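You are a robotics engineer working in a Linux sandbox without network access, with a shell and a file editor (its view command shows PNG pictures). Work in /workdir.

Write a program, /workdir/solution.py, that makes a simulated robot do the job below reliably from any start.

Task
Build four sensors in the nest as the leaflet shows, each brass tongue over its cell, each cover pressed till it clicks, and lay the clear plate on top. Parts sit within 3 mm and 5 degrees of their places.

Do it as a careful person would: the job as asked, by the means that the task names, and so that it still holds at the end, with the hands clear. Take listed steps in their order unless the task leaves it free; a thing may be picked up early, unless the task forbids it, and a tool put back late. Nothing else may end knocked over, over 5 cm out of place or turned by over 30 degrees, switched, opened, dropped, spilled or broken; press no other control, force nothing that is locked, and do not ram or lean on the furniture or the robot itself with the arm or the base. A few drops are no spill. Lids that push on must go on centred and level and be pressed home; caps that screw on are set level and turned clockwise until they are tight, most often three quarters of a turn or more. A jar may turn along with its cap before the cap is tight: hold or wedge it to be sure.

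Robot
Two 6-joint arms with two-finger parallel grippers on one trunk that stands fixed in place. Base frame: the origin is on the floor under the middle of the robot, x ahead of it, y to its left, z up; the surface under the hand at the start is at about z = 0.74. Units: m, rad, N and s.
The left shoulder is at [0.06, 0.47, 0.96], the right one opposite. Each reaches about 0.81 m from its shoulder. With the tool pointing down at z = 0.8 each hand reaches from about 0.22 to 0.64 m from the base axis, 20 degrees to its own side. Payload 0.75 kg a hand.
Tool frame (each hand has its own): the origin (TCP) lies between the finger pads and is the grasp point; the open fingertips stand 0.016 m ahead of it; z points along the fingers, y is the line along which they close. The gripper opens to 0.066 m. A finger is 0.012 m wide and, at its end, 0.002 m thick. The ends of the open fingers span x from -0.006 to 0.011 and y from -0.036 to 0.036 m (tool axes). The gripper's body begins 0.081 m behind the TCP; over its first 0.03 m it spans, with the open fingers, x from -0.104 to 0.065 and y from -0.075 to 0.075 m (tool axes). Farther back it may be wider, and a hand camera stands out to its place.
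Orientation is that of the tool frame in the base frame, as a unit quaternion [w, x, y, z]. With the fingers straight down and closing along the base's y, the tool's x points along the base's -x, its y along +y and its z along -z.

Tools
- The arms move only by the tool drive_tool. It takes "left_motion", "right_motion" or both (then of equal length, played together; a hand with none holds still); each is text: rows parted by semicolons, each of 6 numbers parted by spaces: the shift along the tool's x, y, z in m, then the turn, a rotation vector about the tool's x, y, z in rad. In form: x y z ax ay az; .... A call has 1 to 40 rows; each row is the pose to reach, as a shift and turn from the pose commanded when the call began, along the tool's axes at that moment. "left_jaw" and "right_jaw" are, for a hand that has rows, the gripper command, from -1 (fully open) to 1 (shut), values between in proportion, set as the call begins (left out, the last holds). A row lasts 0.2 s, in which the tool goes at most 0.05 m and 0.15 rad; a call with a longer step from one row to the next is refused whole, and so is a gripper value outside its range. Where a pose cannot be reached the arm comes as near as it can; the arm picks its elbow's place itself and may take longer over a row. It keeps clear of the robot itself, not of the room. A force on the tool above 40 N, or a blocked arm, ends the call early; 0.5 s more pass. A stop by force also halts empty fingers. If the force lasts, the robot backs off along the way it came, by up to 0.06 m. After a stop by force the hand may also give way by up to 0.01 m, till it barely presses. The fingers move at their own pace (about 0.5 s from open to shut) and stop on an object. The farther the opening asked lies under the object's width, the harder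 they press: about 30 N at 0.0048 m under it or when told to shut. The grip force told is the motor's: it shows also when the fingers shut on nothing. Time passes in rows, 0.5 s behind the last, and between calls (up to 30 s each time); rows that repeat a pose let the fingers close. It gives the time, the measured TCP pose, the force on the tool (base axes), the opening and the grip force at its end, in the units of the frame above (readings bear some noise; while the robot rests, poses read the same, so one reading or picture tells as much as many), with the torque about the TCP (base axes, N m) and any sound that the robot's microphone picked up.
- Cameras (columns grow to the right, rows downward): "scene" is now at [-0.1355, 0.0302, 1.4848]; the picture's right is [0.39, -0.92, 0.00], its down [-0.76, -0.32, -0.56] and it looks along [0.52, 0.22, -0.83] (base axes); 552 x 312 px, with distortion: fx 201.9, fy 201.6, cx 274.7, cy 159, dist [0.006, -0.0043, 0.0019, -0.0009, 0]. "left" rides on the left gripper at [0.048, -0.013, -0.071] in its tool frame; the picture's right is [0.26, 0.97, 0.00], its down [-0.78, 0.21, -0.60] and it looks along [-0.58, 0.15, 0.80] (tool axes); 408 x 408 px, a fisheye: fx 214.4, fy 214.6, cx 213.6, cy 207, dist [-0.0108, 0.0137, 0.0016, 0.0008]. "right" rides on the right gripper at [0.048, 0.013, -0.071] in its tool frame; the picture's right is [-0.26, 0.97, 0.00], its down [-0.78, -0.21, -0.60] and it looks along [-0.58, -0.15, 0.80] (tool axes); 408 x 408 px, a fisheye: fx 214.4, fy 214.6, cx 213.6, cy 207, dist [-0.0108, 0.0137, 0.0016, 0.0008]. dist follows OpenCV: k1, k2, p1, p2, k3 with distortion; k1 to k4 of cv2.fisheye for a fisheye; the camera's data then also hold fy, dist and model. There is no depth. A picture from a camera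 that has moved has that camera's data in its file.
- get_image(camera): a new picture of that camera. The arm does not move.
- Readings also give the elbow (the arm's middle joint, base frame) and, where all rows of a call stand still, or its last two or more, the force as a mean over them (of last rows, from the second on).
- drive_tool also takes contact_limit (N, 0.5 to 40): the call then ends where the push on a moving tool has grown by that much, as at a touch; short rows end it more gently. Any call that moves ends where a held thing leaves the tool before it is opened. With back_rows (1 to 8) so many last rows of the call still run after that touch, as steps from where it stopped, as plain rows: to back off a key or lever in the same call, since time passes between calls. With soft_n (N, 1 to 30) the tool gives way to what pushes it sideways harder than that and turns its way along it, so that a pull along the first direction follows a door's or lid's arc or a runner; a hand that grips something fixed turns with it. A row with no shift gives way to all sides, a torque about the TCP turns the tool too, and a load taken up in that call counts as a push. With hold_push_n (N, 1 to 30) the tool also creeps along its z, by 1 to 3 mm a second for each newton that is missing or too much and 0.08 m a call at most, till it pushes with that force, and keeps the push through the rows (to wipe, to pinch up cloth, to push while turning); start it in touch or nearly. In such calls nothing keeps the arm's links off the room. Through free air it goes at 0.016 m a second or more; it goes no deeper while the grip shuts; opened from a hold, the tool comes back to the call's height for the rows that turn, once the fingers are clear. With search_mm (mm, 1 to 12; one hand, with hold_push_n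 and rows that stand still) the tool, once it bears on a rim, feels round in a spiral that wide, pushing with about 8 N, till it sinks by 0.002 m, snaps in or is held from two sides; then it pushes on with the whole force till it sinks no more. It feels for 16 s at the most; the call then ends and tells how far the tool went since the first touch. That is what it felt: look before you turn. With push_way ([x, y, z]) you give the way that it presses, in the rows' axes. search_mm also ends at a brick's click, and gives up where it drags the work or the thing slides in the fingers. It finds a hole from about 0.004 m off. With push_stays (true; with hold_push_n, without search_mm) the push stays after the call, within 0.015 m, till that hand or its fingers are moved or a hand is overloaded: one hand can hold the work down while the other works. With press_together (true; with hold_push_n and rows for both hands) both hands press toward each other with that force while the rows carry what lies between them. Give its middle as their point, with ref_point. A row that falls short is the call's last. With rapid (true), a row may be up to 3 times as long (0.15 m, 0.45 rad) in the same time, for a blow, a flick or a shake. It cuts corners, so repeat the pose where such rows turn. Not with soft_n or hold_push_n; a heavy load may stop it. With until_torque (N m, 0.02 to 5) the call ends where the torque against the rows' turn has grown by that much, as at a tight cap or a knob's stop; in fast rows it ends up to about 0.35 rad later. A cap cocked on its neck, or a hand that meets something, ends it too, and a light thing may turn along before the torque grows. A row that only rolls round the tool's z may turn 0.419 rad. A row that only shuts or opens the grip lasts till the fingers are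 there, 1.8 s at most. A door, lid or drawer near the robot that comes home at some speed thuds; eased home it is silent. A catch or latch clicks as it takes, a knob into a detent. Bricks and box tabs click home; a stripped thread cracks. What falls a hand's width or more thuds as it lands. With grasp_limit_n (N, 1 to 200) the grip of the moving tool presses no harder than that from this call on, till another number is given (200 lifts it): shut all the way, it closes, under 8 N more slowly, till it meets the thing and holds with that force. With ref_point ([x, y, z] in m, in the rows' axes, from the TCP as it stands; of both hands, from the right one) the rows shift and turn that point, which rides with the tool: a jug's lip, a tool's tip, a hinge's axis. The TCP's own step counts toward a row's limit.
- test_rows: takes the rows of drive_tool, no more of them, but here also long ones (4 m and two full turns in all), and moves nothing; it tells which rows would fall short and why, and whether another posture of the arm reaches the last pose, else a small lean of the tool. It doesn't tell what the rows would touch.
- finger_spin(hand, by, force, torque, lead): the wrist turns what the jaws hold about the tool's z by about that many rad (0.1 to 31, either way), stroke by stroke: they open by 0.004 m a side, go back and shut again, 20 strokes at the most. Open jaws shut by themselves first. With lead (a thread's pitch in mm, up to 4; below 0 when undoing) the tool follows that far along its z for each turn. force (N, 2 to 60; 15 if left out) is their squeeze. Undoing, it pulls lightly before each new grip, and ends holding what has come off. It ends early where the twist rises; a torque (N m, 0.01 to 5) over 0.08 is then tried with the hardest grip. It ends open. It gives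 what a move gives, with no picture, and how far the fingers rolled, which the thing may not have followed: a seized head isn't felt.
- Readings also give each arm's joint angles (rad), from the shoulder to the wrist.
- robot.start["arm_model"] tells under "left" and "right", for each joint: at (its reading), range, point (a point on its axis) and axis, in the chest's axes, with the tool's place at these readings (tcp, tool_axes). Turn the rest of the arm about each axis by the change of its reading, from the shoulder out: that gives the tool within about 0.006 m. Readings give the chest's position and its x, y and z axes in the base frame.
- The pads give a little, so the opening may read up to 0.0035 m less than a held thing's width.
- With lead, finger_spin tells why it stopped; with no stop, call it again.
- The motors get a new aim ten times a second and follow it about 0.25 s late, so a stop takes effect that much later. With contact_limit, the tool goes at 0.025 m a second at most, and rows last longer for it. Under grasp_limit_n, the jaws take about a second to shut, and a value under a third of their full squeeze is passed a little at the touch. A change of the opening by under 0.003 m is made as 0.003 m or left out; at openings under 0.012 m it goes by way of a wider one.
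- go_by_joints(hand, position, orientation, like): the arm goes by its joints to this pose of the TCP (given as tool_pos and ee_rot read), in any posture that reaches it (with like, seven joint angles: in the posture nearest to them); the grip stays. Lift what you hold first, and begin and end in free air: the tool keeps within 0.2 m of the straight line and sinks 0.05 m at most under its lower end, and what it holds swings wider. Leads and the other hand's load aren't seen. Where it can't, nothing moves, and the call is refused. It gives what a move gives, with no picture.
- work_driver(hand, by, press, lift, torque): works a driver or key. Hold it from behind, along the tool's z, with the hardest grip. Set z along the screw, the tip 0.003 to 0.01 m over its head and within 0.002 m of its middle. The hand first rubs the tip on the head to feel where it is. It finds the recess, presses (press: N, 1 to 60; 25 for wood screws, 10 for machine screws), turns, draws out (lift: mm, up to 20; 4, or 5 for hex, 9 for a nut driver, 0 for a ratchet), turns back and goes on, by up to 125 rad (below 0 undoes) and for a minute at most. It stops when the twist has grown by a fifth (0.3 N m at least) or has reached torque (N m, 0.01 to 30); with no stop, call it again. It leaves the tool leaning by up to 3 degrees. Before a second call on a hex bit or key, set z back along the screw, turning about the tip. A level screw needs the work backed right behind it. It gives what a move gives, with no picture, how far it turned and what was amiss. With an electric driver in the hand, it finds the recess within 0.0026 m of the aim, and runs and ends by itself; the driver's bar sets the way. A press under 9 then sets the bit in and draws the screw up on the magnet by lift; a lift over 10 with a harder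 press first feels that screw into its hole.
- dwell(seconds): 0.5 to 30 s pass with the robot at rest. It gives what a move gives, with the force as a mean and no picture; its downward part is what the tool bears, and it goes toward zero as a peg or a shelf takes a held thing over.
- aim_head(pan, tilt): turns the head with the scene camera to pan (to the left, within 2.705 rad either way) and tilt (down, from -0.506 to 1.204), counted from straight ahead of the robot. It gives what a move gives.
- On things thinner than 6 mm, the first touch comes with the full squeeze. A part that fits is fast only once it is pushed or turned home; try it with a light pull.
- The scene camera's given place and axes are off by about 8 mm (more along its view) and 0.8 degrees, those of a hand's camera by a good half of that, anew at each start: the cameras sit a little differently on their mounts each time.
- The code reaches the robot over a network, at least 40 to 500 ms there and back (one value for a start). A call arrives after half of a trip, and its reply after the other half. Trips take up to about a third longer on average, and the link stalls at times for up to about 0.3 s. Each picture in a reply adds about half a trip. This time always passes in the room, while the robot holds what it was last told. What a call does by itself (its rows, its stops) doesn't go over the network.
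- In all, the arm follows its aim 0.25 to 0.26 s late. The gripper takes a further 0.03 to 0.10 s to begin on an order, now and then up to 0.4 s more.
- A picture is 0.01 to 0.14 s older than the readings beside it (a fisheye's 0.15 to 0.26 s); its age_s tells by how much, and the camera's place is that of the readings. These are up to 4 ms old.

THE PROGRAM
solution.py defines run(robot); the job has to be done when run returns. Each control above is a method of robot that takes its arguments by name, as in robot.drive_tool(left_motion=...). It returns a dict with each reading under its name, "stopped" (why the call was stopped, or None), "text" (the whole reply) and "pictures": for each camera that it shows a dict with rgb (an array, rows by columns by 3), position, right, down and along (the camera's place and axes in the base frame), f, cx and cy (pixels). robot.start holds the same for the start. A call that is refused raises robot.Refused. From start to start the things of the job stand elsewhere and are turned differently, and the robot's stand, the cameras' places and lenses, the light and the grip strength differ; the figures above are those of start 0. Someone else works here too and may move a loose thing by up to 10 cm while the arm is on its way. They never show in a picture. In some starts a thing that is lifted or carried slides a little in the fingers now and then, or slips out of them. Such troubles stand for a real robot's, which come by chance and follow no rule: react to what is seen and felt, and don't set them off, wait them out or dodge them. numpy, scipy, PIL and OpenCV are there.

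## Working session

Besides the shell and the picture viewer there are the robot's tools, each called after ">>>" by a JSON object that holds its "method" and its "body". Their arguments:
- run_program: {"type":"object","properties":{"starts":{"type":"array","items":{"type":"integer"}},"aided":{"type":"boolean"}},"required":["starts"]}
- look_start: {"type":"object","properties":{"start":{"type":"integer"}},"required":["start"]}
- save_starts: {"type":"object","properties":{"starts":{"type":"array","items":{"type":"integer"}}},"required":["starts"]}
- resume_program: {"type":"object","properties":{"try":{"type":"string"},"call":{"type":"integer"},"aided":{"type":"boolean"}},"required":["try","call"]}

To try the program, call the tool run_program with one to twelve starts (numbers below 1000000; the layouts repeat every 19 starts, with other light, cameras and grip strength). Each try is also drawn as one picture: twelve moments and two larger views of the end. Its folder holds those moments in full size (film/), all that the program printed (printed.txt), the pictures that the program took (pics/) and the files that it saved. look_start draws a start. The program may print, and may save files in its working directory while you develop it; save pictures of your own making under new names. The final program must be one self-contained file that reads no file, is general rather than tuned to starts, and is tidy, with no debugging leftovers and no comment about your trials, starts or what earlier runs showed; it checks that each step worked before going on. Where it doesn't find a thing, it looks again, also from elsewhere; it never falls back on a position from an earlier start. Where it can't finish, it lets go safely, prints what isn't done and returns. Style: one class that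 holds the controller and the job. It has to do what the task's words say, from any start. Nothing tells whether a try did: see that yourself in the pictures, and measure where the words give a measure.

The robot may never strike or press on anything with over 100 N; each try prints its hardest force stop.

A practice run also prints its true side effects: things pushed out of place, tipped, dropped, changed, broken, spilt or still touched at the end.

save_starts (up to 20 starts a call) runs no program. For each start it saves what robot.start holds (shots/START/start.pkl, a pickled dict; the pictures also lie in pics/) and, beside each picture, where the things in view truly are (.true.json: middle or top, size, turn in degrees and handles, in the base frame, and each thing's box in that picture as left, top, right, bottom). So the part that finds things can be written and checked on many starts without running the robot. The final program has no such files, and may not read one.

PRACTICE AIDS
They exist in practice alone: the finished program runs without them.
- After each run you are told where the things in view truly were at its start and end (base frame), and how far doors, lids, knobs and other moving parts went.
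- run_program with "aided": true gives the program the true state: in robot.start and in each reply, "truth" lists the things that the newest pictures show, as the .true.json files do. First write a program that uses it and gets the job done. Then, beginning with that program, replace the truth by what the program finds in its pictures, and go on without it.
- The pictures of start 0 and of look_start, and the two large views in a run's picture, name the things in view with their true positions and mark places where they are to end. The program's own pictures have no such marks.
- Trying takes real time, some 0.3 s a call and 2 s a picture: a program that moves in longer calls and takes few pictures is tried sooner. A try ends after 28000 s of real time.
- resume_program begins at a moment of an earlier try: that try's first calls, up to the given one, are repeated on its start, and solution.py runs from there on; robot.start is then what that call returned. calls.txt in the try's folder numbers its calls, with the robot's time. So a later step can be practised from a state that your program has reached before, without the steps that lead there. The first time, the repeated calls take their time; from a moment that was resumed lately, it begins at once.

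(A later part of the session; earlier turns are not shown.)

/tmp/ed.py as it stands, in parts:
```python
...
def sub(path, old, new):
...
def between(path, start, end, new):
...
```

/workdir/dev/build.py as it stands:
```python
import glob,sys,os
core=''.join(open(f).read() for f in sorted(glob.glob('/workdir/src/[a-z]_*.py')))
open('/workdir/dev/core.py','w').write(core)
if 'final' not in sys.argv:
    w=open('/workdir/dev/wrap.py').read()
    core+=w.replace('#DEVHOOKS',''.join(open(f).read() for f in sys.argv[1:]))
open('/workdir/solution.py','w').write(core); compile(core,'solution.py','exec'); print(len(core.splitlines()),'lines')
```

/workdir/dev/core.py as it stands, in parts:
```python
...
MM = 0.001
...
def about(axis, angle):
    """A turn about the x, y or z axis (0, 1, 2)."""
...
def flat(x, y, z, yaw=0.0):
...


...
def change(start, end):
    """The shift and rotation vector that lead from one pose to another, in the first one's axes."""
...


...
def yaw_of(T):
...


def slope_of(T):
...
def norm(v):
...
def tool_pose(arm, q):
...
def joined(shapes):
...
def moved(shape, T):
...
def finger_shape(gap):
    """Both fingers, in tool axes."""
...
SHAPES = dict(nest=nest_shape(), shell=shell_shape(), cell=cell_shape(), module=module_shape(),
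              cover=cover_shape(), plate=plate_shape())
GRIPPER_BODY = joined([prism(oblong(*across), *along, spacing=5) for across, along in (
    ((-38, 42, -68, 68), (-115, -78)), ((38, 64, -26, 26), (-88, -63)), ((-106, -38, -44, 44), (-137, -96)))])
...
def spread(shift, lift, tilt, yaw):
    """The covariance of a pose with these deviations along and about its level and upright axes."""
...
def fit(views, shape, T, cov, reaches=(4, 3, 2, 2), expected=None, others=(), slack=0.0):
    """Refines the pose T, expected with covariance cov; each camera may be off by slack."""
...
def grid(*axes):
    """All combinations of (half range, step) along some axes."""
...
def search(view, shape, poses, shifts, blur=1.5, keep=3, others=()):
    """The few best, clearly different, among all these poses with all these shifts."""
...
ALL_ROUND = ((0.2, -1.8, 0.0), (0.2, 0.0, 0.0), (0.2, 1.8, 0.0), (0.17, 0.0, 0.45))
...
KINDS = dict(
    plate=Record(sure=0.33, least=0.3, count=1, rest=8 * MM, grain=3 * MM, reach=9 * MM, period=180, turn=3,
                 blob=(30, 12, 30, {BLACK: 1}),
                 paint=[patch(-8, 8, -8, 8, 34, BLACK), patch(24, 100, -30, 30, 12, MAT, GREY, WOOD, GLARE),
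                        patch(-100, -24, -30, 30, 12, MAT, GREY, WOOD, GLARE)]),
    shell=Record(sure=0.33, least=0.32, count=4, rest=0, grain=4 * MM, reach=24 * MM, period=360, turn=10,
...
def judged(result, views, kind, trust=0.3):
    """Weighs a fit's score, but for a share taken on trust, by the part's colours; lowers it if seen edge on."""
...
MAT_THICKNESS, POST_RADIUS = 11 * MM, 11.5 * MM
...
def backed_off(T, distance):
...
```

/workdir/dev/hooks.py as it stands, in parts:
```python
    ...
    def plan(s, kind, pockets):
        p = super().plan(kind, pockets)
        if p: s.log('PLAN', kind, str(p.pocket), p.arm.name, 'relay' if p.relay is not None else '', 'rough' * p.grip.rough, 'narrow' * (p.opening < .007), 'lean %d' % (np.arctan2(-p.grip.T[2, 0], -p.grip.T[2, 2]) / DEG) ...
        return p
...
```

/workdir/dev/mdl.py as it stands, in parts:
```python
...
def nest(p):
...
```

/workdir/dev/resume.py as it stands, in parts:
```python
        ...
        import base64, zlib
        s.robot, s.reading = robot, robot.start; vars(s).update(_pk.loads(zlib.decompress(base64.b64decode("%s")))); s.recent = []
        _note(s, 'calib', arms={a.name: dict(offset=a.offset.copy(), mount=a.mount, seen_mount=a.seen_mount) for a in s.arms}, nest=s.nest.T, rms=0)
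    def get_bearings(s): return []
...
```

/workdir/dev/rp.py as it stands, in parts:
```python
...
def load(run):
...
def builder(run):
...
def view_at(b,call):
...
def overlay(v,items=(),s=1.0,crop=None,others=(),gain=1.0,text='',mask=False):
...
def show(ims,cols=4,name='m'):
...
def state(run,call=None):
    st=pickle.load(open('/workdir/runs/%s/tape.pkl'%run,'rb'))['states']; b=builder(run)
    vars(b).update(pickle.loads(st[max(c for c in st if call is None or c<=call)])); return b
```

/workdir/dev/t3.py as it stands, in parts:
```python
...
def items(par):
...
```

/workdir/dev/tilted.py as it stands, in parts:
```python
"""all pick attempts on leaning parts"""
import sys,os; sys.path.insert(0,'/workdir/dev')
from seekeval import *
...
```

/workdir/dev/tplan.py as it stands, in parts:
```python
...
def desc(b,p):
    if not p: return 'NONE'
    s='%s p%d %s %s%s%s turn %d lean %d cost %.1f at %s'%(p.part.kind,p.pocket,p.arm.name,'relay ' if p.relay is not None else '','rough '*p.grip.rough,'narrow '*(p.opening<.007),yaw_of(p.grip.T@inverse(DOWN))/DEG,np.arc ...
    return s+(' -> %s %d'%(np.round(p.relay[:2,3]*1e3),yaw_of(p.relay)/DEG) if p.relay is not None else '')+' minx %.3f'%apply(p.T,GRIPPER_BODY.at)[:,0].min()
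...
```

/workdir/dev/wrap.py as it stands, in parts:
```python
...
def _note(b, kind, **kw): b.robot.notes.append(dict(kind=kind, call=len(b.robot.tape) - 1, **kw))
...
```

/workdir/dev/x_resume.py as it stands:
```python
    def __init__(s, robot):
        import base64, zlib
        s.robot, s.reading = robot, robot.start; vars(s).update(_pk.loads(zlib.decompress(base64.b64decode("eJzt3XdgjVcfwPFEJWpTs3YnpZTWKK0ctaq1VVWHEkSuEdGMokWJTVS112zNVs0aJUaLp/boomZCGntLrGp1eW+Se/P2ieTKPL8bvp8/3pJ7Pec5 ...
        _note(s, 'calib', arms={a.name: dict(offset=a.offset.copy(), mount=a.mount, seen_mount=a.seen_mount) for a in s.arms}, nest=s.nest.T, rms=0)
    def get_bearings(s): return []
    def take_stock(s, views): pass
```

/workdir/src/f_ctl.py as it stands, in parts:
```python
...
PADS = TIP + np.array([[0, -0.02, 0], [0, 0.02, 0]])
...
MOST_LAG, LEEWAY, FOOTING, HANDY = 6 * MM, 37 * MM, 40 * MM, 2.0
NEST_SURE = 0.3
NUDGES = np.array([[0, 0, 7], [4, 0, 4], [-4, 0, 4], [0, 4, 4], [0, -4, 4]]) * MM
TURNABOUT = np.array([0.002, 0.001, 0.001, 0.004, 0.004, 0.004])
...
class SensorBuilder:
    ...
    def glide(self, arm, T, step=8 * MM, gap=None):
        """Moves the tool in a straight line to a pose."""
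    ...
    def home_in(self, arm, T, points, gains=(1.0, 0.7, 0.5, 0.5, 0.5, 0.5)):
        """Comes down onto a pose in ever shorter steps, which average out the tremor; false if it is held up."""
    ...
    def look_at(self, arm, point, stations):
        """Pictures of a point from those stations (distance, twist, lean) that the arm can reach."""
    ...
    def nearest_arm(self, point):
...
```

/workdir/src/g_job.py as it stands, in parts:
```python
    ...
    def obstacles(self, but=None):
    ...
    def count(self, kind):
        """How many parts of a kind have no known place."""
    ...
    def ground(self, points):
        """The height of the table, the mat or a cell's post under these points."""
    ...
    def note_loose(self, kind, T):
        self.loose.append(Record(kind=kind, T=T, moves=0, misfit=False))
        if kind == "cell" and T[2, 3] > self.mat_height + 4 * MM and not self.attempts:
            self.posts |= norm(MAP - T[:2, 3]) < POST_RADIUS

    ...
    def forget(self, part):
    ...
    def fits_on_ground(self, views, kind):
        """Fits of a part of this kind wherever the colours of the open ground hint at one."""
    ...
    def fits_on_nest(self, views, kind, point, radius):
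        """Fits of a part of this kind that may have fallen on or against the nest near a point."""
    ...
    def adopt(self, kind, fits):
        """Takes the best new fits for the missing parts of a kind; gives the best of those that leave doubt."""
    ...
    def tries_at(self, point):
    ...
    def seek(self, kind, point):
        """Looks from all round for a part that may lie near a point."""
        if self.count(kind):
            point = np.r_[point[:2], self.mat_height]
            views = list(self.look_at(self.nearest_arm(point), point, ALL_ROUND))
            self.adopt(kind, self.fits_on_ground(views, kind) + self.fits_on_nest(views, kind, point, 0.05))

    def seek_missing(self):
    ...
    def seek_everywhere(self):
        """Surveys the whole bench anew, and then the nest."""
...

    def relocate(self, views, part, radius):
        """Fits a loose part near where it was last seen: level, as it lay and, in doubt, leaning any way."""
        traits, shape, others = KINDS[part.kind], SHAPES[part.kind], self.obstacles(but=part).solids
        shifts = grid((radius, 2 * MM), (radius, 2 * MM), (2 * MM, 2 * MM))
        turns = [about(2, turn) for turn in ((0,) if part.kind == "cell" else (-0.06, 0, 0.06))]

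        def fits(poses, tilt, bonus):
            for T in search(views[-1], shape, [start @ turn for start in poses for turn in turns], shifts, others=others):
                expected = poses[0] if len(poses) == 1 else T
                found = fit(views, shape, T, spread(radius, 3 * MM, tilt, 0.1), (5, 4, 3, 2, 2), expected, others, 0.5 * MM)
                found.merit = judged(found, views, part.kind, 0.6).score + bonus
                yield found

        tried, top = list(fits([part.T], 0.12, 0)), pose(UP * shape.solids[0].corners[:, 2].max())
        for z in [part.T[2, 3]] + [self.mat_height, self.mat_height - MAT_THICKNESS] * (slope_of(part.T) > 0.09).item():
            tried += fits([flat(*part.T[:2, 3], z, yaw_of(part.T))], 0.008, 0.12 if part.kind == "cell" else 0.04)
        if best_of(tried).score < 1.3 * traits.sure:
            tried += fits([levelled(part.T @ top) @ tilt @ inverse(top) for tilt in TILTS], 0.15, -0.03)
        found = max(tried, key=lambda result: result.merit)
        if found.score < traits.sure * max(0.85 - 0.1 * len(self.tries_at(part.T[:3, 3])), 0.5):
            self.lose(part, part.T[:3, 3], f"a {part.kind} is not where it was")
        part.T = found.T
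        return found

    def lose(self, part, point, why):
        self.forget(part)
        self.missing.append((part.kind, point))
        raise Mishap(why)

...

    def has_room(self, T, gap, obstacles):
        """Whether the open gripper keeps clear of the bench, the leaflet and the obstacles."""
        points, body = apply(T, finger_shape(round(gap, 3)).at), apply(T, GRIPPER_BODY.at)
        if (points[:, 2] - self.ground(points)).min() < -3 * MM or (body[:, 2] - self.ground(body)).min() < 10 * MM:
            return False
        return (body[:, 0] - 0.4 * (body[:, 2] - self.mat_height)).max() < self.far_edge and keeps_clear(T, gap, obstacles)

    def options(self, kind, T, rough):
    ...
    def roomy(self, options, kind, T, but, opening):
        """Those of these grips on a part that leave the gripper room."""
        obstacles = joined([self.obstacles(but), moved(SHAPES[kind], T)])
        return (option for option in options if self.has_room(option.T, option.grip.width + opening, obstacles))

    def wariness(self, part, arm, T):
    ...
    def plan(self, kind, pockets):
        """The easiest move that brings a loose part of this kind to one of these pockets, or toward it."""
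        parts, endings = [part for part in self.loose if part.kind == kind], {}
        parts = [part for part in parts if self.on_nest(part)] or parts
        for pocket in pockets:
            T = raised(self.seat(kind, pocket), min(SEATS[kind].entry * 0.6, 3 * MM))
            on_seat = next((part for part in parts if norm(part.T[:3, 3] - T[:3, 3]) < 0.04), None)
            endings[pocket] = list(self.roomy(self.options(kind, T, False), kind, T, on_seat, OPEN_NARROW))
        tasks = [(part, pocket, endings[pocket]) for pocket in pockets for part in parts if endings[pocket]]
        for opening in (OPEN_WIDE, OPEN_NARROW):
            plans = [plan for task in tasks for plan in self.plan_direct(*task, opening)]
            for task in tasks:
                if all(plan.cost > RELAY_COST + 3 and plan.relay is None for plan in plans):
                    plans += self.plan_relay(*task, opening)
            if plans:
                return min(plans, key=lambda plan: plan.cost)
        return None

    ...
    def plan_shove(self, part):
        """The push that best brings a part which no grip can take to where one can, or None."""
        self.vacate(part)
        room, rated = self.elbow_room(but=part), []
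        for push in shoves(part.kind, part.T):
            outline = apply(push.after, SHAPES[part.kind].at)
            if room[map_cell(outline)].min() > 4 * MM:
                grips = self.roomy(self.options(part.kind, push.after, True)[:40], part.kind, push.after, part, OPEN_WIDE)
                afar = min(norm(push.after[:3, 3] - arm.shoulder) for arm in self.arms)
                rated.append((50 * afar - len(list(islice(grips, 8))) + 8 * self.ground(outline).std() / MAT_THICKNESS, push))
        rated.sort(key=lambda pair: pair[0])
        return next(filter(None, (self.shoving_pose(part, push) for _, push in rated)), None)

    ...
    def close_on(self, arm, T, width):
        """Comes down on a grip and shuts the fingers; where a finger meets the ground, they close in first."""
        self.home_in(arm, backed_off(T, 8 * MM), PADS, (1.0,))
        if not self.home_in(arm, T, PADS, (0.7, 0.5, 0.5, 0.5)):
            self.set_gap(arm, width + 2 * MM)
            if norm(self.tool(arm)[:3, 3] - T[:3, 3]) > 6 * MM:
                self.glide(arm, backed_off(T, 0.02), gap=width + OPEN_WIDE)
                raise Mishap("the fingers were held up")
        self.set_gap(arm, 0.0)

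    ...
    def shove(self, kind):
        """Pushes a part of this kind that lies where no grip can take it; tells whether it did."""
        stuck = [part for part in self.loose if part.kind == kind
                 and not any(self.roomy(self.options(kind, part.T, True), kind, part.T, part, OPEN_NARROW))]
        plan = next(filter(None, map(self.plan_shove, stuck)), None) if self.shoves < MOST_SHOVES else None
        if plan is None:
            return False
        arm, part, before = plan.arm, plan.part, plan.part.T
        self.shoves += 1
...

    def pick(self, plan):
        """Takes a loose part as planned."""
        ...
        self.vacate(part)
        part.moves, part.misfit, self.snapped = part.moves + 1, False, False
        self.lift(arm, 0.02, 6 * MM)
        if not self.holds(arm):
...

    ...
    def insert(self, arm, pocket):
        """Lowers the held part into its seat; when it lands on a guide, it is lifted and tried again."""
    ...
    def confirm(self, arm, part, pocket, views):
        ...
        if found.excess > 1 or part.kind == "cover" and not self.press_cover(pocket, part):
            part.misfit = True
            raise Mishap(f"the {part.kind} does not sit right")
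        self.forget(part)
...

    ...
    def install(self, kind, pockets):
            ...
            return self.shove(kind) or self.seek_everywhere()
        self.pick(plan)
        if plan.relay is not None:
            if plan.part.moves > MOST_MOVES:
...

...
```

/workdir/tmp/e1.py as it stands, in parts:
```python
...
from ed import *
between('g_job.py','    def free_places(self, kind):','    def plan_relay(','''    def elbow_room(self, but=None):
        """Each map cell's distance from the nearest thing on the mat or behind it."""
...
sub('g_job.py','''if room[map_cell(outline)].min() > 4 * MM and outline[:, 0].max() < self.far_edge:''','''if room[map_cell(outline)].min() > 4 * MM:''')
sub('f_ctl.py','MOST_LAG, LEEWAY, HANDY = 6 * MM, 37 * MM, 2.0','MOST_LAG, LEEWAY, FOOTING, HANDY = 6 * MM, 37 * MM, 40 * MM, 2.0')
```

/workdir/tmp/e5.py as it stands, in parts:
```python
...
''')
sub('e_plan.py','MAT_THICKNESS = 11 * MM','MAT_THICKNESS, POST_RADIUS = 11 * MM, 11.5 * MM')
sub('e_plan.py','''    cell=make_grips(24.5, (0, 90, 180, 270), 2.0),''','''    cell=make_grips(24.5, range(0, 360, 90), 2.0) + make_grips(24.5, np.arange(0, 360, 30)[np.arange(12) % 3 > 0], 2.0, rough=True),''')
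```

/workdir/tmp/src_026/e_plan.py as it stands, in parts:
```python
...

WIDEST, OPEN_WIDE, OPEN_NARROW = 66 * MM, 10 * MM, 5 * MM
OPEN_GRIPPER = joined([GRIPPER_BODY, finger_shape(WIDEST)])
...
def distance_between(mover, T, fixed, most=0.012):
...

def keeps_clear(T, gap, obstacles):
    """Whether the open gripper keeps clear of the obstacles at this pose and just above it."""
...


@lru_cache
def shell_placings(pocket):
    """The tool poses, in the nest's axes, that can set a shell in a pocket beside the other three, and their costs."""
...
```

```bash
cd /workdir; cat > tmp/e2.py <<'EOF'
import sys; sys.path.insert(0,'/workdir/dev')
from ed import *
between('g_job.py','    def relocate(self, views, part, radius):','    def lose(','''    def relocate(self, views, part, radius):
        """Fits a loose part near where it was last seen, as it lay and level; only a studied part may fit poorly."""
        shape, others = SHAPES[part.kind], self.obstacles(but=part).solids
        shifts = grid((radius, 2 * MM), (radius, 2 * MM), (2 * MM, 2 * MM))
        turns = [about(2, turn) for turn in ((0,) if part.kind == "cell" else (-0.06, 0, 0.06))]
        slope, studied = slope_of(part.T), part.studied >= len(self.attempts) - 1
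        guesses = [(part.T, 0.04 if studied else 0.12, 0)]
        for z in [part.T[2, 3], self.mat_height, self.mat_height - MAT_THICKNESS][:0 if slope > LEANING else 3 if slope > 0.09 else 1]:
            guesses.append((flat(*part.T[:2, 3], z, yaw_of(part.T)), 0.008, 0.12 if part.kind == "cell" else 0.04))
        fits = []
        for guess, tilt, bonus in guesses:
            for T in search(views[-1], shape, [guess @ turn for turn in turns], shifts, others=others):
                fits.append(fit(views, shape, T, spread(radius, 3 * MM, tilt, 0.1), (5, 4, 3, 2, 2), guess, others, 0.5 * MM))
                fits[-1].merit = judged(fits[-1], views, part.kind, 0.6).score + bonus
        found = max(fits, key=lambda result: result.merit)
        if found.score < KINDS[part.kind].sure * (0.6 if studied else 1.05):
            self.lose(part, part.T[:3, 3], f"a {part.kind} is not where it was")
        part.T = found.T
        return found

''')
sub('g_job.py','''        self.loose.append(Record(kind=kind, T=T, moves=0, misfit=False))''','''        self.loose.append(Record(kind=kind, T=T, moves=0, misfit=False, studied=-2))''')
sub('g_job.py','''        """Looks from all round for a part that may lie near a point."""
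        if self.count(kind):
            point = np.r_[point[:2], self.mat_height]
            views = list(self.look_at(self.nearest_arm(point), point, ALL_ROUND))
            self.adopt(kind, self.fits_on_ground(views, kind) + self.fits_on_nest(views, kind, point, 0.05))
''','''        """Studies from all round a part that may lie near a point."""
        if self.count(kind):
            point, known = np.r_[point[:2], self.mat_height], len(self.loose)
            views = list(self.look_at(self.nearest_arm(point), point, ALL_ROUND))
            self.adopt(kind, self.fits_on_ground(views, kind) + self.fits_on_nest(views, kind, point, 0.05))
            for part in self.loose[known:]:
                if norm(part.T[:3, 3] - point) < 0.06:
                    part.studied = len(self.attempts)
''')
sub('g_job.py','''        self.home_in(arm, backed_off(T, 8 * MM), PADS, (1.0,))
''','''        if norm(change(tool_pose(arm, arm.goal), T)[3:]) > 0.05:
            self.glide(arm, backed_off(T, 14 * MM))
        self.home_in(arm, backed_off(T, 8 * MM), PADS, (1.0,))
''')
sub('g_job.py','''            part.misfit = True
''','''            part.misfit, part.studied = True, len(self.attempts)
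''')
sub('g_job.py','''        part.moves, part.misfit, self.snapped = part.moves + 1, False, False
''','''        part.moves, part.misfit, part.studied, self.snapped = part.moves + 1, False, -2, False
''')
sub('g_job.py','''        self.pick(plan)
        if plan.relay''','''        if slope_of(plan.part.T) > LEANING and plan.part.studied < len(self.attempts):
            self.forget(plan.part)
            return self.seek(kind, plan.part.T[:3, 3])
        self.pick(plan)
        if plan.relay''')
sub('f_ctl.py','NEST_SURE = 0.3\n','NEST_SURE, LEANING = 0.3, 0.15\n')
EOF
python3 tmp/e2.py; python3 dev/build.py dev/hooks.py; cat dev/treloc.py dev/tilted.py
```

```text
1996 lines
import sys,os; sys.path.insert(0,'/workdir/dev')
from rp import *
R=pickle.load(open('/workdir/tmp/reloc.pkl','rb')); last=None
for k,r in enumerate(R):
    if r.score>1.3*KINDS[r.kind].sure or not r.run.startswith(tuple(sys.argv[1:])): continue
    if last!=r.run: b=builder(r.run); st=pickle.load(open('/workdir/runs/%s/tape.pkl'%r.run,'rb'))['states']; last=r.run
    vars(b).update(pickle.loads(st[max(c for c in st if c<=r.call)]))
    p=min((p for p in b.loose if p.kind==r.kind),key=lambda p:norm(p.T[:3,3]-r.T0[:3,3])); p.T=r.T0
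    second=R[k-1].kind==r.kind and r.call-R[k-1].call==2
    V=[view_at(b,c) for c in ([r.call-2] if second else [])+[r.call]]; t0=time.time()
    try: f=b.relocate(V,p,.004 if second else .016); new='%d %.2f'%(slope_of(f.T)/DEG,f.score)
    except Mishap: new='lost'
    old='lost' if r.T is None else '%d %.2f'%(slope_of(r.T)/DEG,r.score)
    if old!=new: print(r.run[2:],r.call,r.kind,'true',r.true and r.true['tilt'],'old',old,'new',new,'%.1fs'%(time.time()-t0))
"""all pick attempts on leaning parts"""
import sys,os; sys.path.insert(0,'/workdir/dev')
from seekeval import *
for run in sorted(os.path.basename(r) for p in sys.argv[1:] for r in glob.glob('/workdir/runs/%s*'%p)):
    tape,notes=load(run); L=[l.replace('[',' ').replace(']',' ').split() for l in open('/workdir/runs/%s/log.txt'%run)]
    for k,l in enumerate(L):
        if l[1]!='PLAN' or l[2] in('plate',): continue
        M=[]
        for m in L[k+1:]:
            M.append(m)
            if m[1] in('PLAN','MISHAP','held'): break
        R=[m for m in M if m[1]=='relocate']
        if not R: continue
        c=int(R[-1][0]); f=[n for n in notes if n['kind']=='fit' and n.get('how')=='relocate' and n['view']==c][0]; mid=apply(f['T'],MID[l[2]])
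        t=min((t for t in tape[c][2].get('truth') or [] if l[2] in t['name']),key=lambda t:norm((t['centre']-mid)[:2]),default=None)
        if t is None or norm((t['centre']-mid)[:2])>.025 or not 12<t['tilt']<170 or (l[2] in('cell','shell') and run[:3] in('024','025')): continue
        mv=[n for n in notes if n['kind']=='look' and n['call']==c][0]; b=None
        print(run[2]+run[9:],c,l[2],'true %d/%d'%(t['tilt'],t['yaw']),'plan',l[-1],'fit %d/%d'%(slope_of(f['T'])/DEG,yaw_of(f['T'])/DEG),' '.join(x for x in l[4:-7] if x!='lean'),'|',' '.join('H' if m[1]=='HELDUP' else '' for m in M).strip(),' '.join(M[-1][1:7]) if M[-1][1]=='MISHAP' else 'ok')
```

```bash
cd /workdir; cat > tmp/e3.py <<'EOF'
import sys; sys.path.insert(0,'/workdir/dev')
from ed import *
sub('e_plan.py','WIDEST, OPEN_WIDE, OPEN_NARROW = 66 * MM, 10 * MM, 5 * MM','WIDEST, OPEN_WIDE, OPEN_NARROW, OPEN_TIGHT = 66 * MM, 10 * MM, 5 * MM, 3.5 * MM')
between('e_plan.py','def keeps_clear(','@lru_cache\ndef shell_placings','''def keeps_clear(T, gap, obstacles, graze=0.0):
    """Whether the open gripper keeps clear of the obstacles, or only grazes them, at this pose and just above it."""
    return all(distance_between(finger_shape(round(gap, 3)), S, obstacles) > 0.5 * MM - graze
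               and distance_between(GRIPPER_BODY, S, obstacles) > 7 * MM - 2 * graze for S in (T, backed_off(T, 5 * MM)))


''')
sub('g_job.py','def has_room(self, T, gap, obstacles):','def has_room(self, T, gap, obstacles, graze=0.0):')
sub('g_job.py','''        return (body[:, 0] - 0.4 * (body[:, 2] - self.mat_height)).max() < self.far_edge and keeps_clear(T, gap, obstacles)
''','''        farthest = (body[:, 0] - 0.4 * (body[:, 2] - self.mat_height)).max()
        return farthest < self.far_edge + 2 * graze and keeps_clear(T, gap, obstacles, graze)
''')
sub('g_job.py','''        obstacles = joined([self.obstacles(but), moved(SHAPES[kind], T)])
        return (option for option in options if self.has_room(option.T, option.grip.width + opening, obstacles))
''','''        obstacles, graze = joined([self.obstacles(but), moved(SHAPES[kind], T)]), 2.2 * MM * (opening == OPEN_TIGHT)
        return (option for option in options if self.has_room(option.T, option.grip.width + opening, obstacles, graze))
''')
sub('g_job.py','for opening in (OPEN_WIDE, OPEN_NARROW):','for opening in (OPEN_WIDE, OPEN_NARROW, OPEN_TIGHT):')
sub('g_job.py','''                afar = min(norm(push.after[:3, 3] - arm.shoulder) for arm in self.arms)
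                rated.append((50 * afar - len(list(islice(grips, 8))) + 8 * self.ground(outline).std() / MAT_THICKNESS, push))
''','''                before, after = (min(norm(T[:3, 3] - arm.shoulder) for arm in self.arms) for T in (part.T, push.after))
                gain = len(list(islice(grips, 8))) + 50 * (before - after)
                if gain > 0.5:
                    rated.append((8 * self.ground(outline).std() / MAT_THICKNESS - gain, push))
''')
sub('g_job.py','''        if plan is None:
            return self.shove(kind) or self.seek_everywhere()
''','''        if (plan is None or plan.opening == OPEN_TIGHT and len(self.tries_at(plan.part.T[:3, 3])) > 1) and self.shove(kind):
            return None
        if plan is None:
            return self.seek_everywhere()
''')
EOF
python3 tmp/e3.py; sed -i "s/'narrow' \* (p.opening < .007)/'narrow' * (p.opening < .007) + '-tight' * (p.opening < .004)/" dev/hooks.py; sed -i "s/'narrow '\*(p.opening<.007)/'narrow '*(p.opening<.007)+'tight '*(p.opening<.004)/" dev/tplan.py
python3 - <<'EOF'
s=open('/workdir/dev/rp.py').read()
s=s.replace("if call is None or c<=call)])); return b","if call is None or c<=call)]))\n    for p in b.loose: vars(p).setdefault('studied',-2)\n    return b")
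open('/workdir/dev/rp.py','w').write(s)
s=open('/workdir/dev/resume.py').read()
s=s.replace("s.recent = []\n","[vars(p).setdefault('studied', -2) for p in s.loose]\n")
open('/workdir/dev/resume.py','w').write(s)
EOF
python3 dev/build.py dev/hooks.py; for r in 026_start63 026_start70 025_start44; do python3 dev/resume.py $r | tail -c 330; echo; done;  python3 dev/tplan.py 026_start63:480 026_start70:522 025_start44:231
```

```text
2001 lines
53 0 | 73 0 | 98 1 | 126 2 | 153 3 | 178 4 | 235 5 | 271 6 | 312 7 | 374 8 | 392 8 | 431 9 | 452 9 | 480 9 | 518 9 | 557 9 | 595 9 | 633 9 | 672 9 | 
53 0 | 81 1 | 111 2 | 140 3 | 160 3 | 190 4 | 236 5 | 262 6 | 304 7 | 335 8 | 370 9 | 411 10 | 437 11 | 473 12 | 486 12 | 504 12 | 522 12 | 540 12 | 558 12 | 576 12 | 606 12 | 636 12 | 666 12 | 696 12 | 726 12 | 
53 0 | 71 0 | 98 0 | 123 0 | 147 1 | 175 2 | 179 2 | 206 3 | 231 3 | 260 3 | 290 3 | 320 3 | 350 3 | 380 3 | 
026_start63:480 cell p1 left narrow tight  turn 180 lean 9 cost 0.0 at [432. 100. 768.] minx 0.321 8.3s hard 1.3
026_start70:522 module p3 right relay rough narrow tight  turn -131 lean 34 cost 9.0 at [593. -28. 747.] -> [ 510. -320.] 80 minx 0.419 2.2s hard 0.5
025_start44:231 shell p1 left relay rough narrow tight  turn -160 lean 34 cost 11.7 at [525. 146. 779.] -> [460. 310.] 140 minx 0.492 1.4s hard 1.0
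```

```bash
cd /workdir; cat > dev/resume.py <<'EOF'
"""python3 dev/resume.py RUN -> lists checkpoints ; RUN:CALL ... -> writes dev/x_resume.py (state chosen by the clock)"""
import sys,pickle,base64,zlib
sys.path.insert(0,'/workdir/dev')
def get(run): return pickle.load(open('/workdir/runs/%s/tape.pkl'%run,'rb'))
if ':' not in sys.argv[1]:
    for c,s in get(sys.argv[1])['states'].items(): d=pickle.loads(s); print(c,sum(len(x) for x in d['sensors']),end=' | ')
else:
    B={}
    for a in sys.argv[1:]:
        run,c=a.split(':'); d=get(run); print(a,d['tape'][int(c)][0],d['tape'][int(c)][2].get('clock'))
        k=int(c)
        while 'clock' not in d['tape'][k][2]: k-=1
        B[float(d['tape'][k][2]['clock'])]=base64.b64encode(zlib.compress(d['states'][int(c)])).decode()
    open('/workdir/dev/x_resume.py','w').write('''    def __init__(s, robot):
        import base64, zlib
        B = %r
        super().__init__.__func__
        s.robot, s.reading = robot, robot.start; vars(s).update(_pk.loads(zlib.decompress(base64.b64decode(B[min(B, key=lambda t: abs(t - robot.start.get('clock', 0)))])))); [vars(p).setdefault('studied', -2) for p in s.loose]
        _note(s, 'calib', arms={a.name: dict(offset=a.offset.copy(), mount=a.mount, seen_mount=a.seen_mount) for a in s.arms}, nest=s.nest.T, rms=0)
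    def get_bearings(s): return []
    def take_stock(s, views): pass
'''.replace('        super().__init__.__func__\n','')%B)
EOF
python3 dev/resume.py 026_start63:480 026_start70:473 025_start44:231 026_start60:$(python3 dev/resume.py 026_start60 | awk '{print $1}'); python3 dev/resume.py 026_start60; grep -a -E "PLAN|MISHAP" runs/026_start60/log.txt | tail -12;  grep -a -E "PLAN|MISHAP|SEEK" runs/026_start70/log.txt | tail -9
```

```text
026_start63:480 get_image None
026_start70:473 get_image None
025_start44:231 get_image None
026_start60:63 get_image None
63 0 | 85 0 | 112 1 | 139 2 | 164 3 | 192 4 | 215 4 | 255 5 | 298 5 | 302 5 | 378 5 | 410 6 | 448 7 | 478 8 | 511 9 | 568 10 | 590 10 | 617 11 | 650 12 | 653 12 | 658 12 | 722 12 | 761 12 | 799 12 | 837 12 | 884 12 |  478 PLAN cell 1 right    lean -29 cost 0.7 [ 432.3 -312.2  756.7] slope 0
 511 PLAN cell 2 right    lean -24 cost 0.7 [ 432.9 -138.9  756.8] slope 0
 568 PLAN module 1 right    lean -19 cost 0.3 [ 340.1 -362.2  748.5] slope 0
 583 MISHAP the module does not sit well in the fingers gaps [ 0.0 19.7]
 590 PLAN module 1 right    lean -19 cost 0.3 [ 361.2 -148.4  748.4] slope 0
 617 PLAN module 3 right    lean 10 cost 0.5 [ 543.8 -110.4  746.9] slope 0
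 650 PLAN module 2 right relay rough  lean -14 cost 8.4 [ 467.2 -366.2  741.3] slope 41
 653 MISHAP the module needs another grip gaps [ 0.0 44.8]
 653 PLAN module 2 right    lean -34 cost 4.5 [ 467.9 -370.8  744.1] slope 41
 658 MISHAP the module needs another grip gaps [ 0.0 32.9]
 658 PLAN module 2 right relay   lean -9 cost 6.9 [ 469.6 -372.3  745.4] slope 23
 673 MISHAP the grip on a module missed gaps [ 0.0 65.9]
 437 PLAN module 1 right    lean -9 cost 0.2 [ 327.4 -388.6  747.1] slope 0
 473 PLAN module 3 right relay rough  lean -19 cost 8.2 [ 593.2 -112.8  746.1] slope 0
 476 MISHAP a module is not where it was gaps [65.7 44.7]
 476 SEEK module [ 593.2 -112.8  746.1]
 494 SEEK module [593.6 -34.1 747.9]
 513 SEEK module [599.4 -45.5 747.1]
 531 SEEK module [602.1 -44.7 746.8]
 549 SEEK module [606.9 -24.4 745.0]
 567 SEEK module [614.0 -22.6 745.8]
```

```bash
cd /workdir; python3 dev/resume.py 026_start63:480 026_start70:486 025_start44:231 026_start60:650; for a in 026_start63:479 026_start70:485 025_start44:230 026_start60:649; do grep -E "^${a#*:} " runs/${a%:*}/calls.txt; done; cat > dev/x_short.py <<'EOF'
    def steps_left(s):
        L = super().steps_left(); n = sum(len(x) for x in s.sensors)
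        s.n0 = getattr(s, 'n0', n)
        return L if n <= s.n0 else []
EOF
python3 dev/build.py dev/hooks.py dev/x_resume.py dev/x_short.py
```

```text
026_start63:480 get_image None
026_start70:486 get_image None
025_start44:231 get_image None
026_start60:650 get_image None
479 927.4 s drive_tool
485 979.6 s drive_tool
230 502.7 s drive_tool
649 1174.4 s drive_tool
2012 lines
```

>>> {"method": "resume_program", "body": {"try": "026_start63", "call": 479, "aided": true}}

```text
start 63: the program ran to its end; ended at 1234 s after 114 calls; force stops 0; side effects: none; picture: runs/028_start63/film.png
truly, at the start (base frame, m): sensor nest middle [0.515, 0.04, 0.779], turned -90.0 degrees; sensor shell middle [0.396, 0.238, 0.763], turned -72.0 degrees; button cell middle [0.49, -0.135, 0.761], turned -90.0 degrees; radio module middle [0.349, -0.316, 0.755], turned -38.0 degrees; sensor shell middle [0.376, 0.434, 0.766], turned -170.0 degrees; button cell middle [0.49, -0.193, 0.761], turned -90.0 degrees; radio module middle [0.355, 0.13, 0.755], turned 7.0 degrees; sensor shell middle [0.515, 0.246, 0.763], turned -88.0 degrees; button cell middle [0.49, -0.251, 0.761], turned -90.0 degrees; radio module middle [0.378, -0.209, 0.755], turned -115.0 degrees; sensor shell middle [0.515, 0.406, 0.763], turned -137.0 degrees; button cell middle [0.49, -0.309, 0.761], turned -90.0 degrees; radio module middle [0.441, -0.291, 0.755], turned 31.0 degrees; weight plate middle [0.625, 0.31, 0.776], turned -90.0 degrees; snap cover middle [0.555, -0.134, 0.757], turned -54.0 degrees; snap cover middle [0.565, -0.275, 0.757], turned -90.0 degrees
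truly, at the end (base frame, m): sensor nest middle [0.497, 0.065, 0.779], turned -97.0 degrees; sensor shell middle [0.439, 0.025, 0.777], turned 83.0 degrees; button cell middle [0.469, 0.098, 0.777], turned -101.0 degrees; radio module middle [0.349, -0.316, 0.755], turned -38.0 degrees; sensor shell middle [0.544, 0.012, 0.777], turned -97.0 degrees; button cell middle [0.537, 0.125, 0.777], turned -152.0 degrees; sensor shell middle [0.556, 0.105, 0.777], turned -97.0 degrees; button cell middle [0.526, 0.032, 0.777], turned -162.0 degrees; radio module middle [0.378, -0.209, 0.755], turned -115.0 degrees; sensor shell middle [0.45, 0.118, 0.777], turned 84.0 degrees; radio module middle [0.44, -0.291, 0.755], turned 31.0 degrees; weight plate middle [0.625, 0.31, 0.776], turned -90.0 degrees; snap cover middle [0.555, -0.134, 0.757], turned -54.0 degrees; snap cover middle [0.459, 0.022, 0.779], turned 84.0 degrees; snap cover middle [0.647, -0.148, 0.757], turned 20.0 degrees; snap cover middle [0.635, -0.275, 0.757], turned -90.0 degrees
Setback: a cell is not where it was.
Setback: a cell is not where it was.
Four sensors are built and the plate lies on top.
real 388 s cpu 285
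```

>>> {"method": "resume_program", "body": {"try": "026_start70", "call": 485, "aided": true}}

```text
start 70: the program ran to its end; ended at 1159 s after 69 calls; force stops 0; side effects: none; picture: runs/029_start70/film.png
truly, at the start (base frame, m): sensor nest middle [0.46, -0.121, 0.779], turned -90.0 degrees; sensor shell middle [0.343, 0.052, 0.763], turned 100.0 degrees; button cell middle [0.436, -0.296, 0.761], turned -90.0 degrees; radio module middle [0.59, -0.106, 0.755], turned -35.0 degrees; sensor shell middle [0.331, 0.295, 0.759], turned 64.0 degrees; button cell middle [0.436, -0.354, 0.761], turned -90.0 degrees; radio module middle [0.334, -0.379, 0.755], turned -92.0 degrees; sensor shell middle [0.459, 0.085, 0.763], turned -88.0 degrees; button cell middle [0.436, -0.412, 0.761], turned -90.0 degrees; radio module middle [0.33, -0.083, 0.755], turned -170.0 degrees; sensor shell middle [0.445, 0.199, 0.763], turned 89.0 degrees; button cell middle [0.437, -0.47, 0.761], turned -90.0 degrees; radio module middle [0.306, -0.513, 0.755], turned -22.0 degrees; weight plate middle [0.568, 0.15, 0.776], turned -90.0 degrees; snap cover middle [0.511, -0.326, 0.757], turned -90.0 degrees; snap cover middle [0.511, -0.436, 0.757], turned -90.0 degrees
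truly, at the end (base frame, m): sensor nest middle [0.46, -0.121, 0.779], turned -90.0 degrees; sensor shell middle [0.513, -0.168, 0.777], turned -89.0 degrees; button cell middle [0.492, -0.056, 0.777], turned -152.0 degrees; radio module middle [0.492, -0.082, 0.779], turned -90.0 degrees; sensor shell middle [0.512, -0.074, 0.777], turned -90.0 degrees; button cell middle [0.493, -0.151, 0.777], turned -130.0 degrees; radio module middle [0.426, -0.067, 0.779], turned 90.0 degrees; sensor shell middle [0.406, -0.169, 0.777], turned 90.0 degrees; button cell middle [0.426, -0.092, 0.777], turned -60.0 degrees; radio module middle [0.493, -0.176, 0.779], turned -88.0 degrees; sensor shell middle [0.406, -0.074, 0.777], turned 90.0 degrees; button cell middle [0.426, -0.186, 0.777], turned -62.0 degrees; weight plate middle [0.568, 0.15, 0.776], turned -90.0 degrees; snap cover middle [0.426, -0.169, 0.779], turned -89.0 degrees; snap cover middle [0.511, -0.436, 0.757], turned -90.0 degrees; snap cover middle [0.604, -0.25, 0.757], turned 70.0 degrees
Four sensors are built and the plate lies on top.
real 107 s cpu 36
```

>>> {"method": "resume_program", "body": {"try": "025_start44", "call": 230, "aided": true}}

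```text
start 44: the program ran to its end; ended at 683 s after 59 calls; force stops 0; side effects: none; picture: runs/030_start44/film.png
truly, at the start (base frame, m): sensor nest middle [0.515, 0.04, 0.779], turned -90.0 degrees; sensor shell middle [0.396, 0.238, 0.763], turned -72.0 degrees; button cell middle [0.49, -0.135, 0.761], turned -90.0 degrees; radio module middle [0.349, -0.316, 0.755], turned -38.0 degrees; sensor shell middle [0.376, 0.434, 0.766], turned -170.0 degrees; button cell middle [0.49, -0.193, 0.761], turned -90.0 degrees; radio module middle [0.355, 0.13, 0.755], turned 7.0 degrees; sensor shell middle [0.515, 0.246, 0.763], turned -88.0 degrees; button cell middle [0.49, -0.251, 0.761], turned -90.0 degrees; radio module middle [0.378, -0.209, 0.755], turned -115.0 degrees; sensor shell middle [0.515, 0.406, 0.763], turned -137.0 degrees; button cell middle [0.49, -0.309, 0.761], turned -90.0 degrees; radio module middle [0.441, -0.291, 0.755], turned 31.0 degrees; weight plate middle [0.625, 0.31, 0.776], turned -90.0 degrees; snap cover middle [0.555, -0.134, 0.757], turned -54.0 degrees; snap cover middle [0.565, -0.275, 0.757], turned -90.0 degrees
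truly, at the end (base frame, m): sensor nest middle [0.496, 0.063, 0.779], turned -82.0 degrees; sensor shell middle [0.437, 0.103, 0.777], turned 98.0 degrees; button cell middle [0.49, -0.135, 0.761], turned -90.0 degrees; radio module middle [0.349, -0.316, 0.755], turned -38.0 degrees; sensor shell middle [0.556, 0.023, 0.777], turned -82.0 degrees; button cell middle [0.49, -0.193, 0.761], turned -90.0 degrees; radio module middle [0.355, 0.13, 0.755], turned 7.0 degrees; sensor shell middle [0.543, 0.116, 0.777], turned -82.0 degrees; button cell middle [0.49, -0.251, 0.761], turned -90.0 degrees; radio module middle [0.378, -0.209, 0.755], turned -115.0 degrees; sensor shell middle [0.45, 0.009, 0.777], turned 98.0 degrees; button cell middle [0.49, -0.309, 0.761], turned -90.0 degrees; radio module middle [0.441, -0.291, 0.755], turned 31.0 degrees; weight plate middle [0.625, 0.31, 0.776], turned -90.0 degrees; snap cover middle [0.555, -0.134, 0.757], turned -54.0 degrees; snap cover middle [0.565, -0.275, 0.757], turned -90.0 degrees
Setback: the grip on a shell missed.
Four sensors are built and the plate lies on top.
real 194 s cpu 130
```

>>> {"method": "resume_program", "body": {"try": "026_start60", "call": 649, "aided": true}}

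```text
start 60: the program ran to its end; ended at 1322 s after 64 calls; force stops 0; side effects: none; picture: runs/031_start60/film.png
truly, at the start (base frame, m): sensor nest middle [0.465, 0.04, 0.779], turned -90.0 degrees; sensor shell middle [0.331, 0.251, 0.763], turned -94.0 degrees; button cell middle [0.44, -0.135, 0.761], turned -90.0 degrees; radio module middle [0.542, -0.107, 0.755], turned 7.0 degrees; sensor shell middle [0.333, 0.35, 0.763], turned -171.0 degrees; button cell middle [0.44, -0.193, 0.761], turned -90.0 degrees; radio module middle [0.298, 0.097, 0.755], turned 138.0 degrees; sensor shell middle [0.465, 0.246, 0.763], turned -88.0 degrees; button cell middle [0.44, -0.251, 0.761], turned -90.0 degrees; radio module middle [0.342, -0.358, 0.755], turned -9.0 degrees; sensor shell middle [0.465, 0.357, 0.763], turned -85.0 degrees; button cell middle [0.44, -0.309, 0.761], turned -90.0 degrees; radio module middle [0.469, -0.368, 0.75], turned 23.0 degrees; weight plate middle [0.575, 0.31, 0.776], turned -90.0 degrees; snap cover middle [0.313, -0.031, 0.757], turned 176.0 degrees; snap cover middle [0.515, -0.275, 0.757], turned -90.0 degrees
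truly, at the end (base frame, m): sensor nest middle [0.465, 0.04, 0.779], turned -90.0 degrees; sensor shell middle [0.412, -0.006, 0.777], turned 89.0 degrees; button cell middle [0.433, 0.07, 0.777], turned 87.0 degrees; radio module middle [0.433, 0.001, 0.779], turned 89.0 degrees; sensor shell middle [0.413, 0.087, 0.777], turned 90.0 degrees; button cell middle [0.432, -0.024, 0.777], turned 44.0 degrees; sensor shell middle [0.518, -0.007, 0.777], turned -90.0 degrees; radio module middle [0.498, -0.014, 0.779], turned -90.0 degrees; sensor shell middle [0.519, 0.087, 0.777], turned -90.0 degrees; button cell middle [0.497, 0.011, 0.777], turned 123.0 degrees; radio module middle [0.433, 0.095, 0.779], turned 90.0 degrees; weight plate middle [0.575, 0.31, 0.776], turned -90.0 degrees; snap cover middle [0.498, 0.087, 0.779], turned 90.0 degrees; snap cover middle [0.515, -0.275, 0.757], turned -90.0 degrees; snap cover middle [0.61, -0.129, 0.757], turned 108.0 degrees; snap cover middle [0.585, -0.275, 0.757], turned -90.0 degrees
Four sensors are built and the plate lies on top.
real 62 s cpu 13
```

```bash
cd /workdir; for r in 028_start63 029_start70 030_start44 031_start60; do echo == $r; grep -a -E "PLAN|MISHAP|SEEK|FOUND|HELDUP|relocate|LAID" runs/$r/log.txt | cut -c1-125; done
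```

```text
== 028_start63
   0 PLAN cell 1 left   narrow-tight lean -9 cost 0.0 [432.1 100.1 768.4] slope 2
   3 relocate cell 0.53 [-0.7  1.7 -0.1 34.0 28.9 -8.4]
   5 MISHAP a cell is not where it was gaps [28.1 66.1]
   5 SEEK cell [430.2 100.4 768.3]
  14 FOUND cell [ 485.6 -143.5  749.2] yaw -1 slope 9
  14 PLAN cell 1 right relay rough  lean -9 cost 8.9 [ 485.6 -143.5  749.2] slope 9
  14 SEEK cell [ 485.6 -143.5  749.2]
  62 FOUND cell [431.1 100.0 768.0] yaw 0 slope 0
  62 PLAN cell 1 left   narrow-tight lean -4 cost 0.3 [431.1 100.0 768.0] slope 0
  65 relocate cell 0.56 [ 0.7 -0.6 -1.4  4.1  1.4  1.6]
  67 MISHAP a cell is not where it was gaps [28.1 66.1]
  67 SEEK cell [432.0  99.9 766.6]
  76 FOUND cell [431.0  98.8 766.7] yaw -1 slope 20
  76 PLAN cell 1 left   narrow-tight lean -9 cost 0.7 [431.0  98.8 766.7] slope 20
  79 relocate cell 0.33 [ 0.1 -0.3  0.7 -2.0 -0.8  9.5]
  81 relocate cell 0.30 [ 0.5 -0.5  0.9 -9.7 -2.2 -5.9]
 109 LAID cell 1 views 1 score 0.74 excess 0.24 [  0.2  -0.5  -0.1 -11.5   2.8   7.1] TRUE z 0.3..5.3 tilt 180
 113 LAID cell 1 views 2 score 0.74 excess 0.16 [ 0.1 -0.4 -0.4 28.2 11.9 -0.6] TRUE z 0.3..5.3 tilt 180
== 029_start70
   2 relocate module 0.64 [ 1.6 -0.1 -2.1 -1.6  6.1 10.5]
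   9 SEEK module [593.6 -34.1 747.9]
  18 FOUND module [594.3 -28.9 746.4] yaw -22 slope 0
  18 PLAN module 3 right relay rough narrow-tight lean -34 cost 9.0 [594.3 -28.9 746.4] slope 0
  21 relocate module 0.67 [-0.5 -0.7 -0.2  5.2 -4.0 -3.4]
  23 relocate module 0.67 [-0.2 -0.3  0.3 -0.3 -1.2 -1.2]
  39 PLAN module 3 right    lean -9 cost 0.5 [ 509.5 -319.4  747.6] slope 0
  43 relocate module 0.67 [ 1.1 -0.9 -1.0  0.1  0.5  0.6]
  45 relocate module 0.64 [-0.0  0.2  0.3 -0.5  0.3  1.1]
  65 LAID module 3 views 1 score 0.66 excess 0.39 [  0.8  -0.6  -1.1 -14.8 -27.1  -3.2] TRUE z 0.3..8.3 tilt 0
  68 LAID module 3 views 2 score 0.63 excess 0.26 [  0.3  -0.3   0.2   2.9 -24.8  -2.7] TRUE z 0.3..8.3 tilt 0
== 030_start44
   0 PLAN shell 1 left relay rough narrow-tight lean -34 cost 11.7 [525.2 146.3 778.7] slope 29
   0 SEEK shell [525.2 146.3 778.7]
   8 FOUND shell [525.4 145.6 778.9] yaw -105 slope 29
   8 PLAN shell 1 left relay rough narrow-tight lean -34 cost 11.7 [525.4 145.6 778.9] slope 29
  12 relocate shell 0.56 [ 0.8  0.0  0.7 -9.6 -8.8  2.0]
  14 relocate shell 0.55 [-0.2 -0.4  0.4  4.1  0.4 -1.6]
  23 MISHAP the grip on a shell missed gaps [65.8 66.0]
  23 SEEK shell [530.2 144.6 777.5]
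  32 FOUND shell [511.4 129.3 778.9] yaw -66 slope 0
  32 PLAN shell 1 left    lean -24 cost 1.1 [511.4 129.3 778.9] slope 0
  34 relocate shell 0.52 [-1.0  0.8  0.0 -3.7  4.0  4.8]
  36 relocate shell 0.53 [-0.1 -0.1  0.1 -0.5  3.2 -2.5]
  56 LAID shell 1 views 1 score 0.54 excess 0.28 [ 0.5  0.7  0.7  3.5 -2.5 -0.2] TRUE z 0.0..24.0 tilt 0
== 031_start60
   0 PLAN module 2 right relay rough  lean -14 cost 8.4 [ 467.2 -366.2  741.3] slope 41
   0 SEEK module [ 467.2 -366.2  741.3]
   9 FOUND module [ 470.7 -370.5  739.9] yaw 5 slope 34
   9 PLAN module 2 right relay rough  lean -4 cost 9.2 [ 470.7 -370.5  739.9] slope 34
  12 relocate module 0.49 [ -0.5   1.4   0.0  44.4 -20.5  -9.3]
  14 relocate module 0.49 [ 0.0  0.2  0.9 63.7 17.5 -0.1]
  31 PLAN module 2 left    lean -9 cost 0.1 [330.7 -38.6 748.4] slope 0
  37 relocate module 0.53 [-1.3 -1.6 -0.7  0.2 -0.4 42.9]
  39 relocate module 0.54 [-0.3 -0.1 -0.3  0.8  0.4 -0.8]
  59 LAID module 2 views 1 score 0.60 excess 0.74 [ -0.0  -1.6   0.4  -6.8 -26.4  -0.5] TRUE z 0.3..8.3 tilt 0
  63 LAID module 2 views 2 score 0.59 excess 0.79 [  0.2  -1.7   1.0  -1.6 -35.5   0.8] TRUE z 0.3..8.3 tilt 0
```

```bash
cd /workdir; for r in runs/01[789]_* runs/02[0236]_*; do [ -f $r/log.txt ] && grep -a -E "MISHAP.*(slipped|does not sit well|left the|leaves|held thing|gone)" $r/log.txt | sed "s|^|$(basename $r) |" | cut -c1-130; done; ls -d runs/01[789]_* runs/02[0236]_* | wc -l; grep -a -h "TEXT" runs/02[236]_*/log.txt | cut -c11-90 | sed 's/[0-9.]\+/N/g' | sort | uniq -c | sort -rn | head -12
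```

```text
017_start1  138 MISHAP stopped in row 5 (left hand): the held thing left the tool gaps [ 0.0 66.1]
017_start3  537 MISHAP stopped in row 27 (right hand): the held thing left the tool gaps [65.7  0.0]
018_start6  187 MISHAP stopped in row 1 (left hand): the held thing left the tool gaps [ 0.0 65.6]
026_start60   75 MISHAP stopped in row 4 (left hand): the held thing left the tool gaps [ 0.0 65.9]
026_start60  583 MISHAP the module does not sit well in the fingers gaps [ 0.0 19.7]
026_start63  470 MISHAP stopped in row 4 (left hand): the held thing left the tool gaps [ 0.0 66.1]
026_start66  168 MISHAP stopped in row 4 (left hand): the held thing left the tool gaps [ 0.0 65.9]
46
    101 heard: snap
      3 stopped in row N (left hand): the held thing left the tool; the commanded pose i
```

```bash
cd /workdir; cat dev/see.py; grep -a -E "LAID cell" runs/026_start63/log.txt | cut -c1-60
```

```text
"""python3 dev/see.py RUN CALL[:what] ... : crops with the noted fits (magenta) and the truth (yellow)"""
import sys; sys.path.insert(0,'/workdir/dev')
from rp import *
b=builder(sys.argv[1]); ims=[]
for a in sys.argv[2:]:
    c,_,what=a.partition(':'); c=int(c); looks=[n['call'] for n in b.notes if n['kind']=='look' and n['call']<=c]; c=looks[-1]; v=view_at(b,c)
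    N=[n for n in b.notes if n['kind'] in('fit','before') and n['view']==c and (n['what']==what if what else n['what'] not in('nest',))]
    N=[n for n in N if n['kind']=='fit'] or N
    if not N: ims.append(cv2.resize(overlay(v,text=str(c)),(400,400))); continue
    n=N[-1]; r=70 if n['what'] in('cell','module') else 120 if n['what'] in ('shell','cover') else 200
    ims+=[overlay(v,[],200/r,(n['T'][:3,3],r),text='%d'%c,gain=1.2), overlay(v,[(SHAPES[n['what']],n['T'])],200/r,(n['T'][:3,3],r),text='%s %s %.2f'%(n['what'],n.get('how','before'),n.get('score',0)),gain=1.2)]
show(ims,4)
 232 LAID cell 0 views 1 score 0.83 excess 0.14 [-0.1  0.3 -
 235 LAID cell 0 views 2 score 0.78 excess 0.33 [ 0.1  0.4  
 371 LAID cell 2 views 1 score 0.76 excess 0.50 [  0.2   0.1
 374 LAID cell 2 views 2 score 0.75 excess 0.01 [ -0.0  -0.0
 428 LAID cell 3 views 1 score 0.80 excess 1.13 [ 0.2  0.1  
 431 LAID cell 3 views 2 score 0.76 excess 0.28 [  0.1  -0.4
```

```bash
cd /workdir; cat > tmp/t.py <<'EOF'
import sys; sys.path.insert(0,'/workdir/dev')
from rp import *
ims=[]
for run,calls in (('028_start63',(109,113,79,81)),('026_start63',(232,235,371,374)),('026_start61',None)):
    b=builder(run); N=[n for n in b.notes if n['kind']=='fit' and n['what']=='cell' and n['how'] in('laid','relocate')]
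    for c in calls or [n['view'] for n in N[:4]]:
        n=[n for n in N if n['view']==c][-1]; v=view_at(b,c); ims.append(overlay(v,[],4,(n['T'][:3,3],40),text='%s %d'%(run[:3],c),gain=1.0))
show(ims,4)
EOF
python3 tmp/t.py
```

```text
(no output)
```

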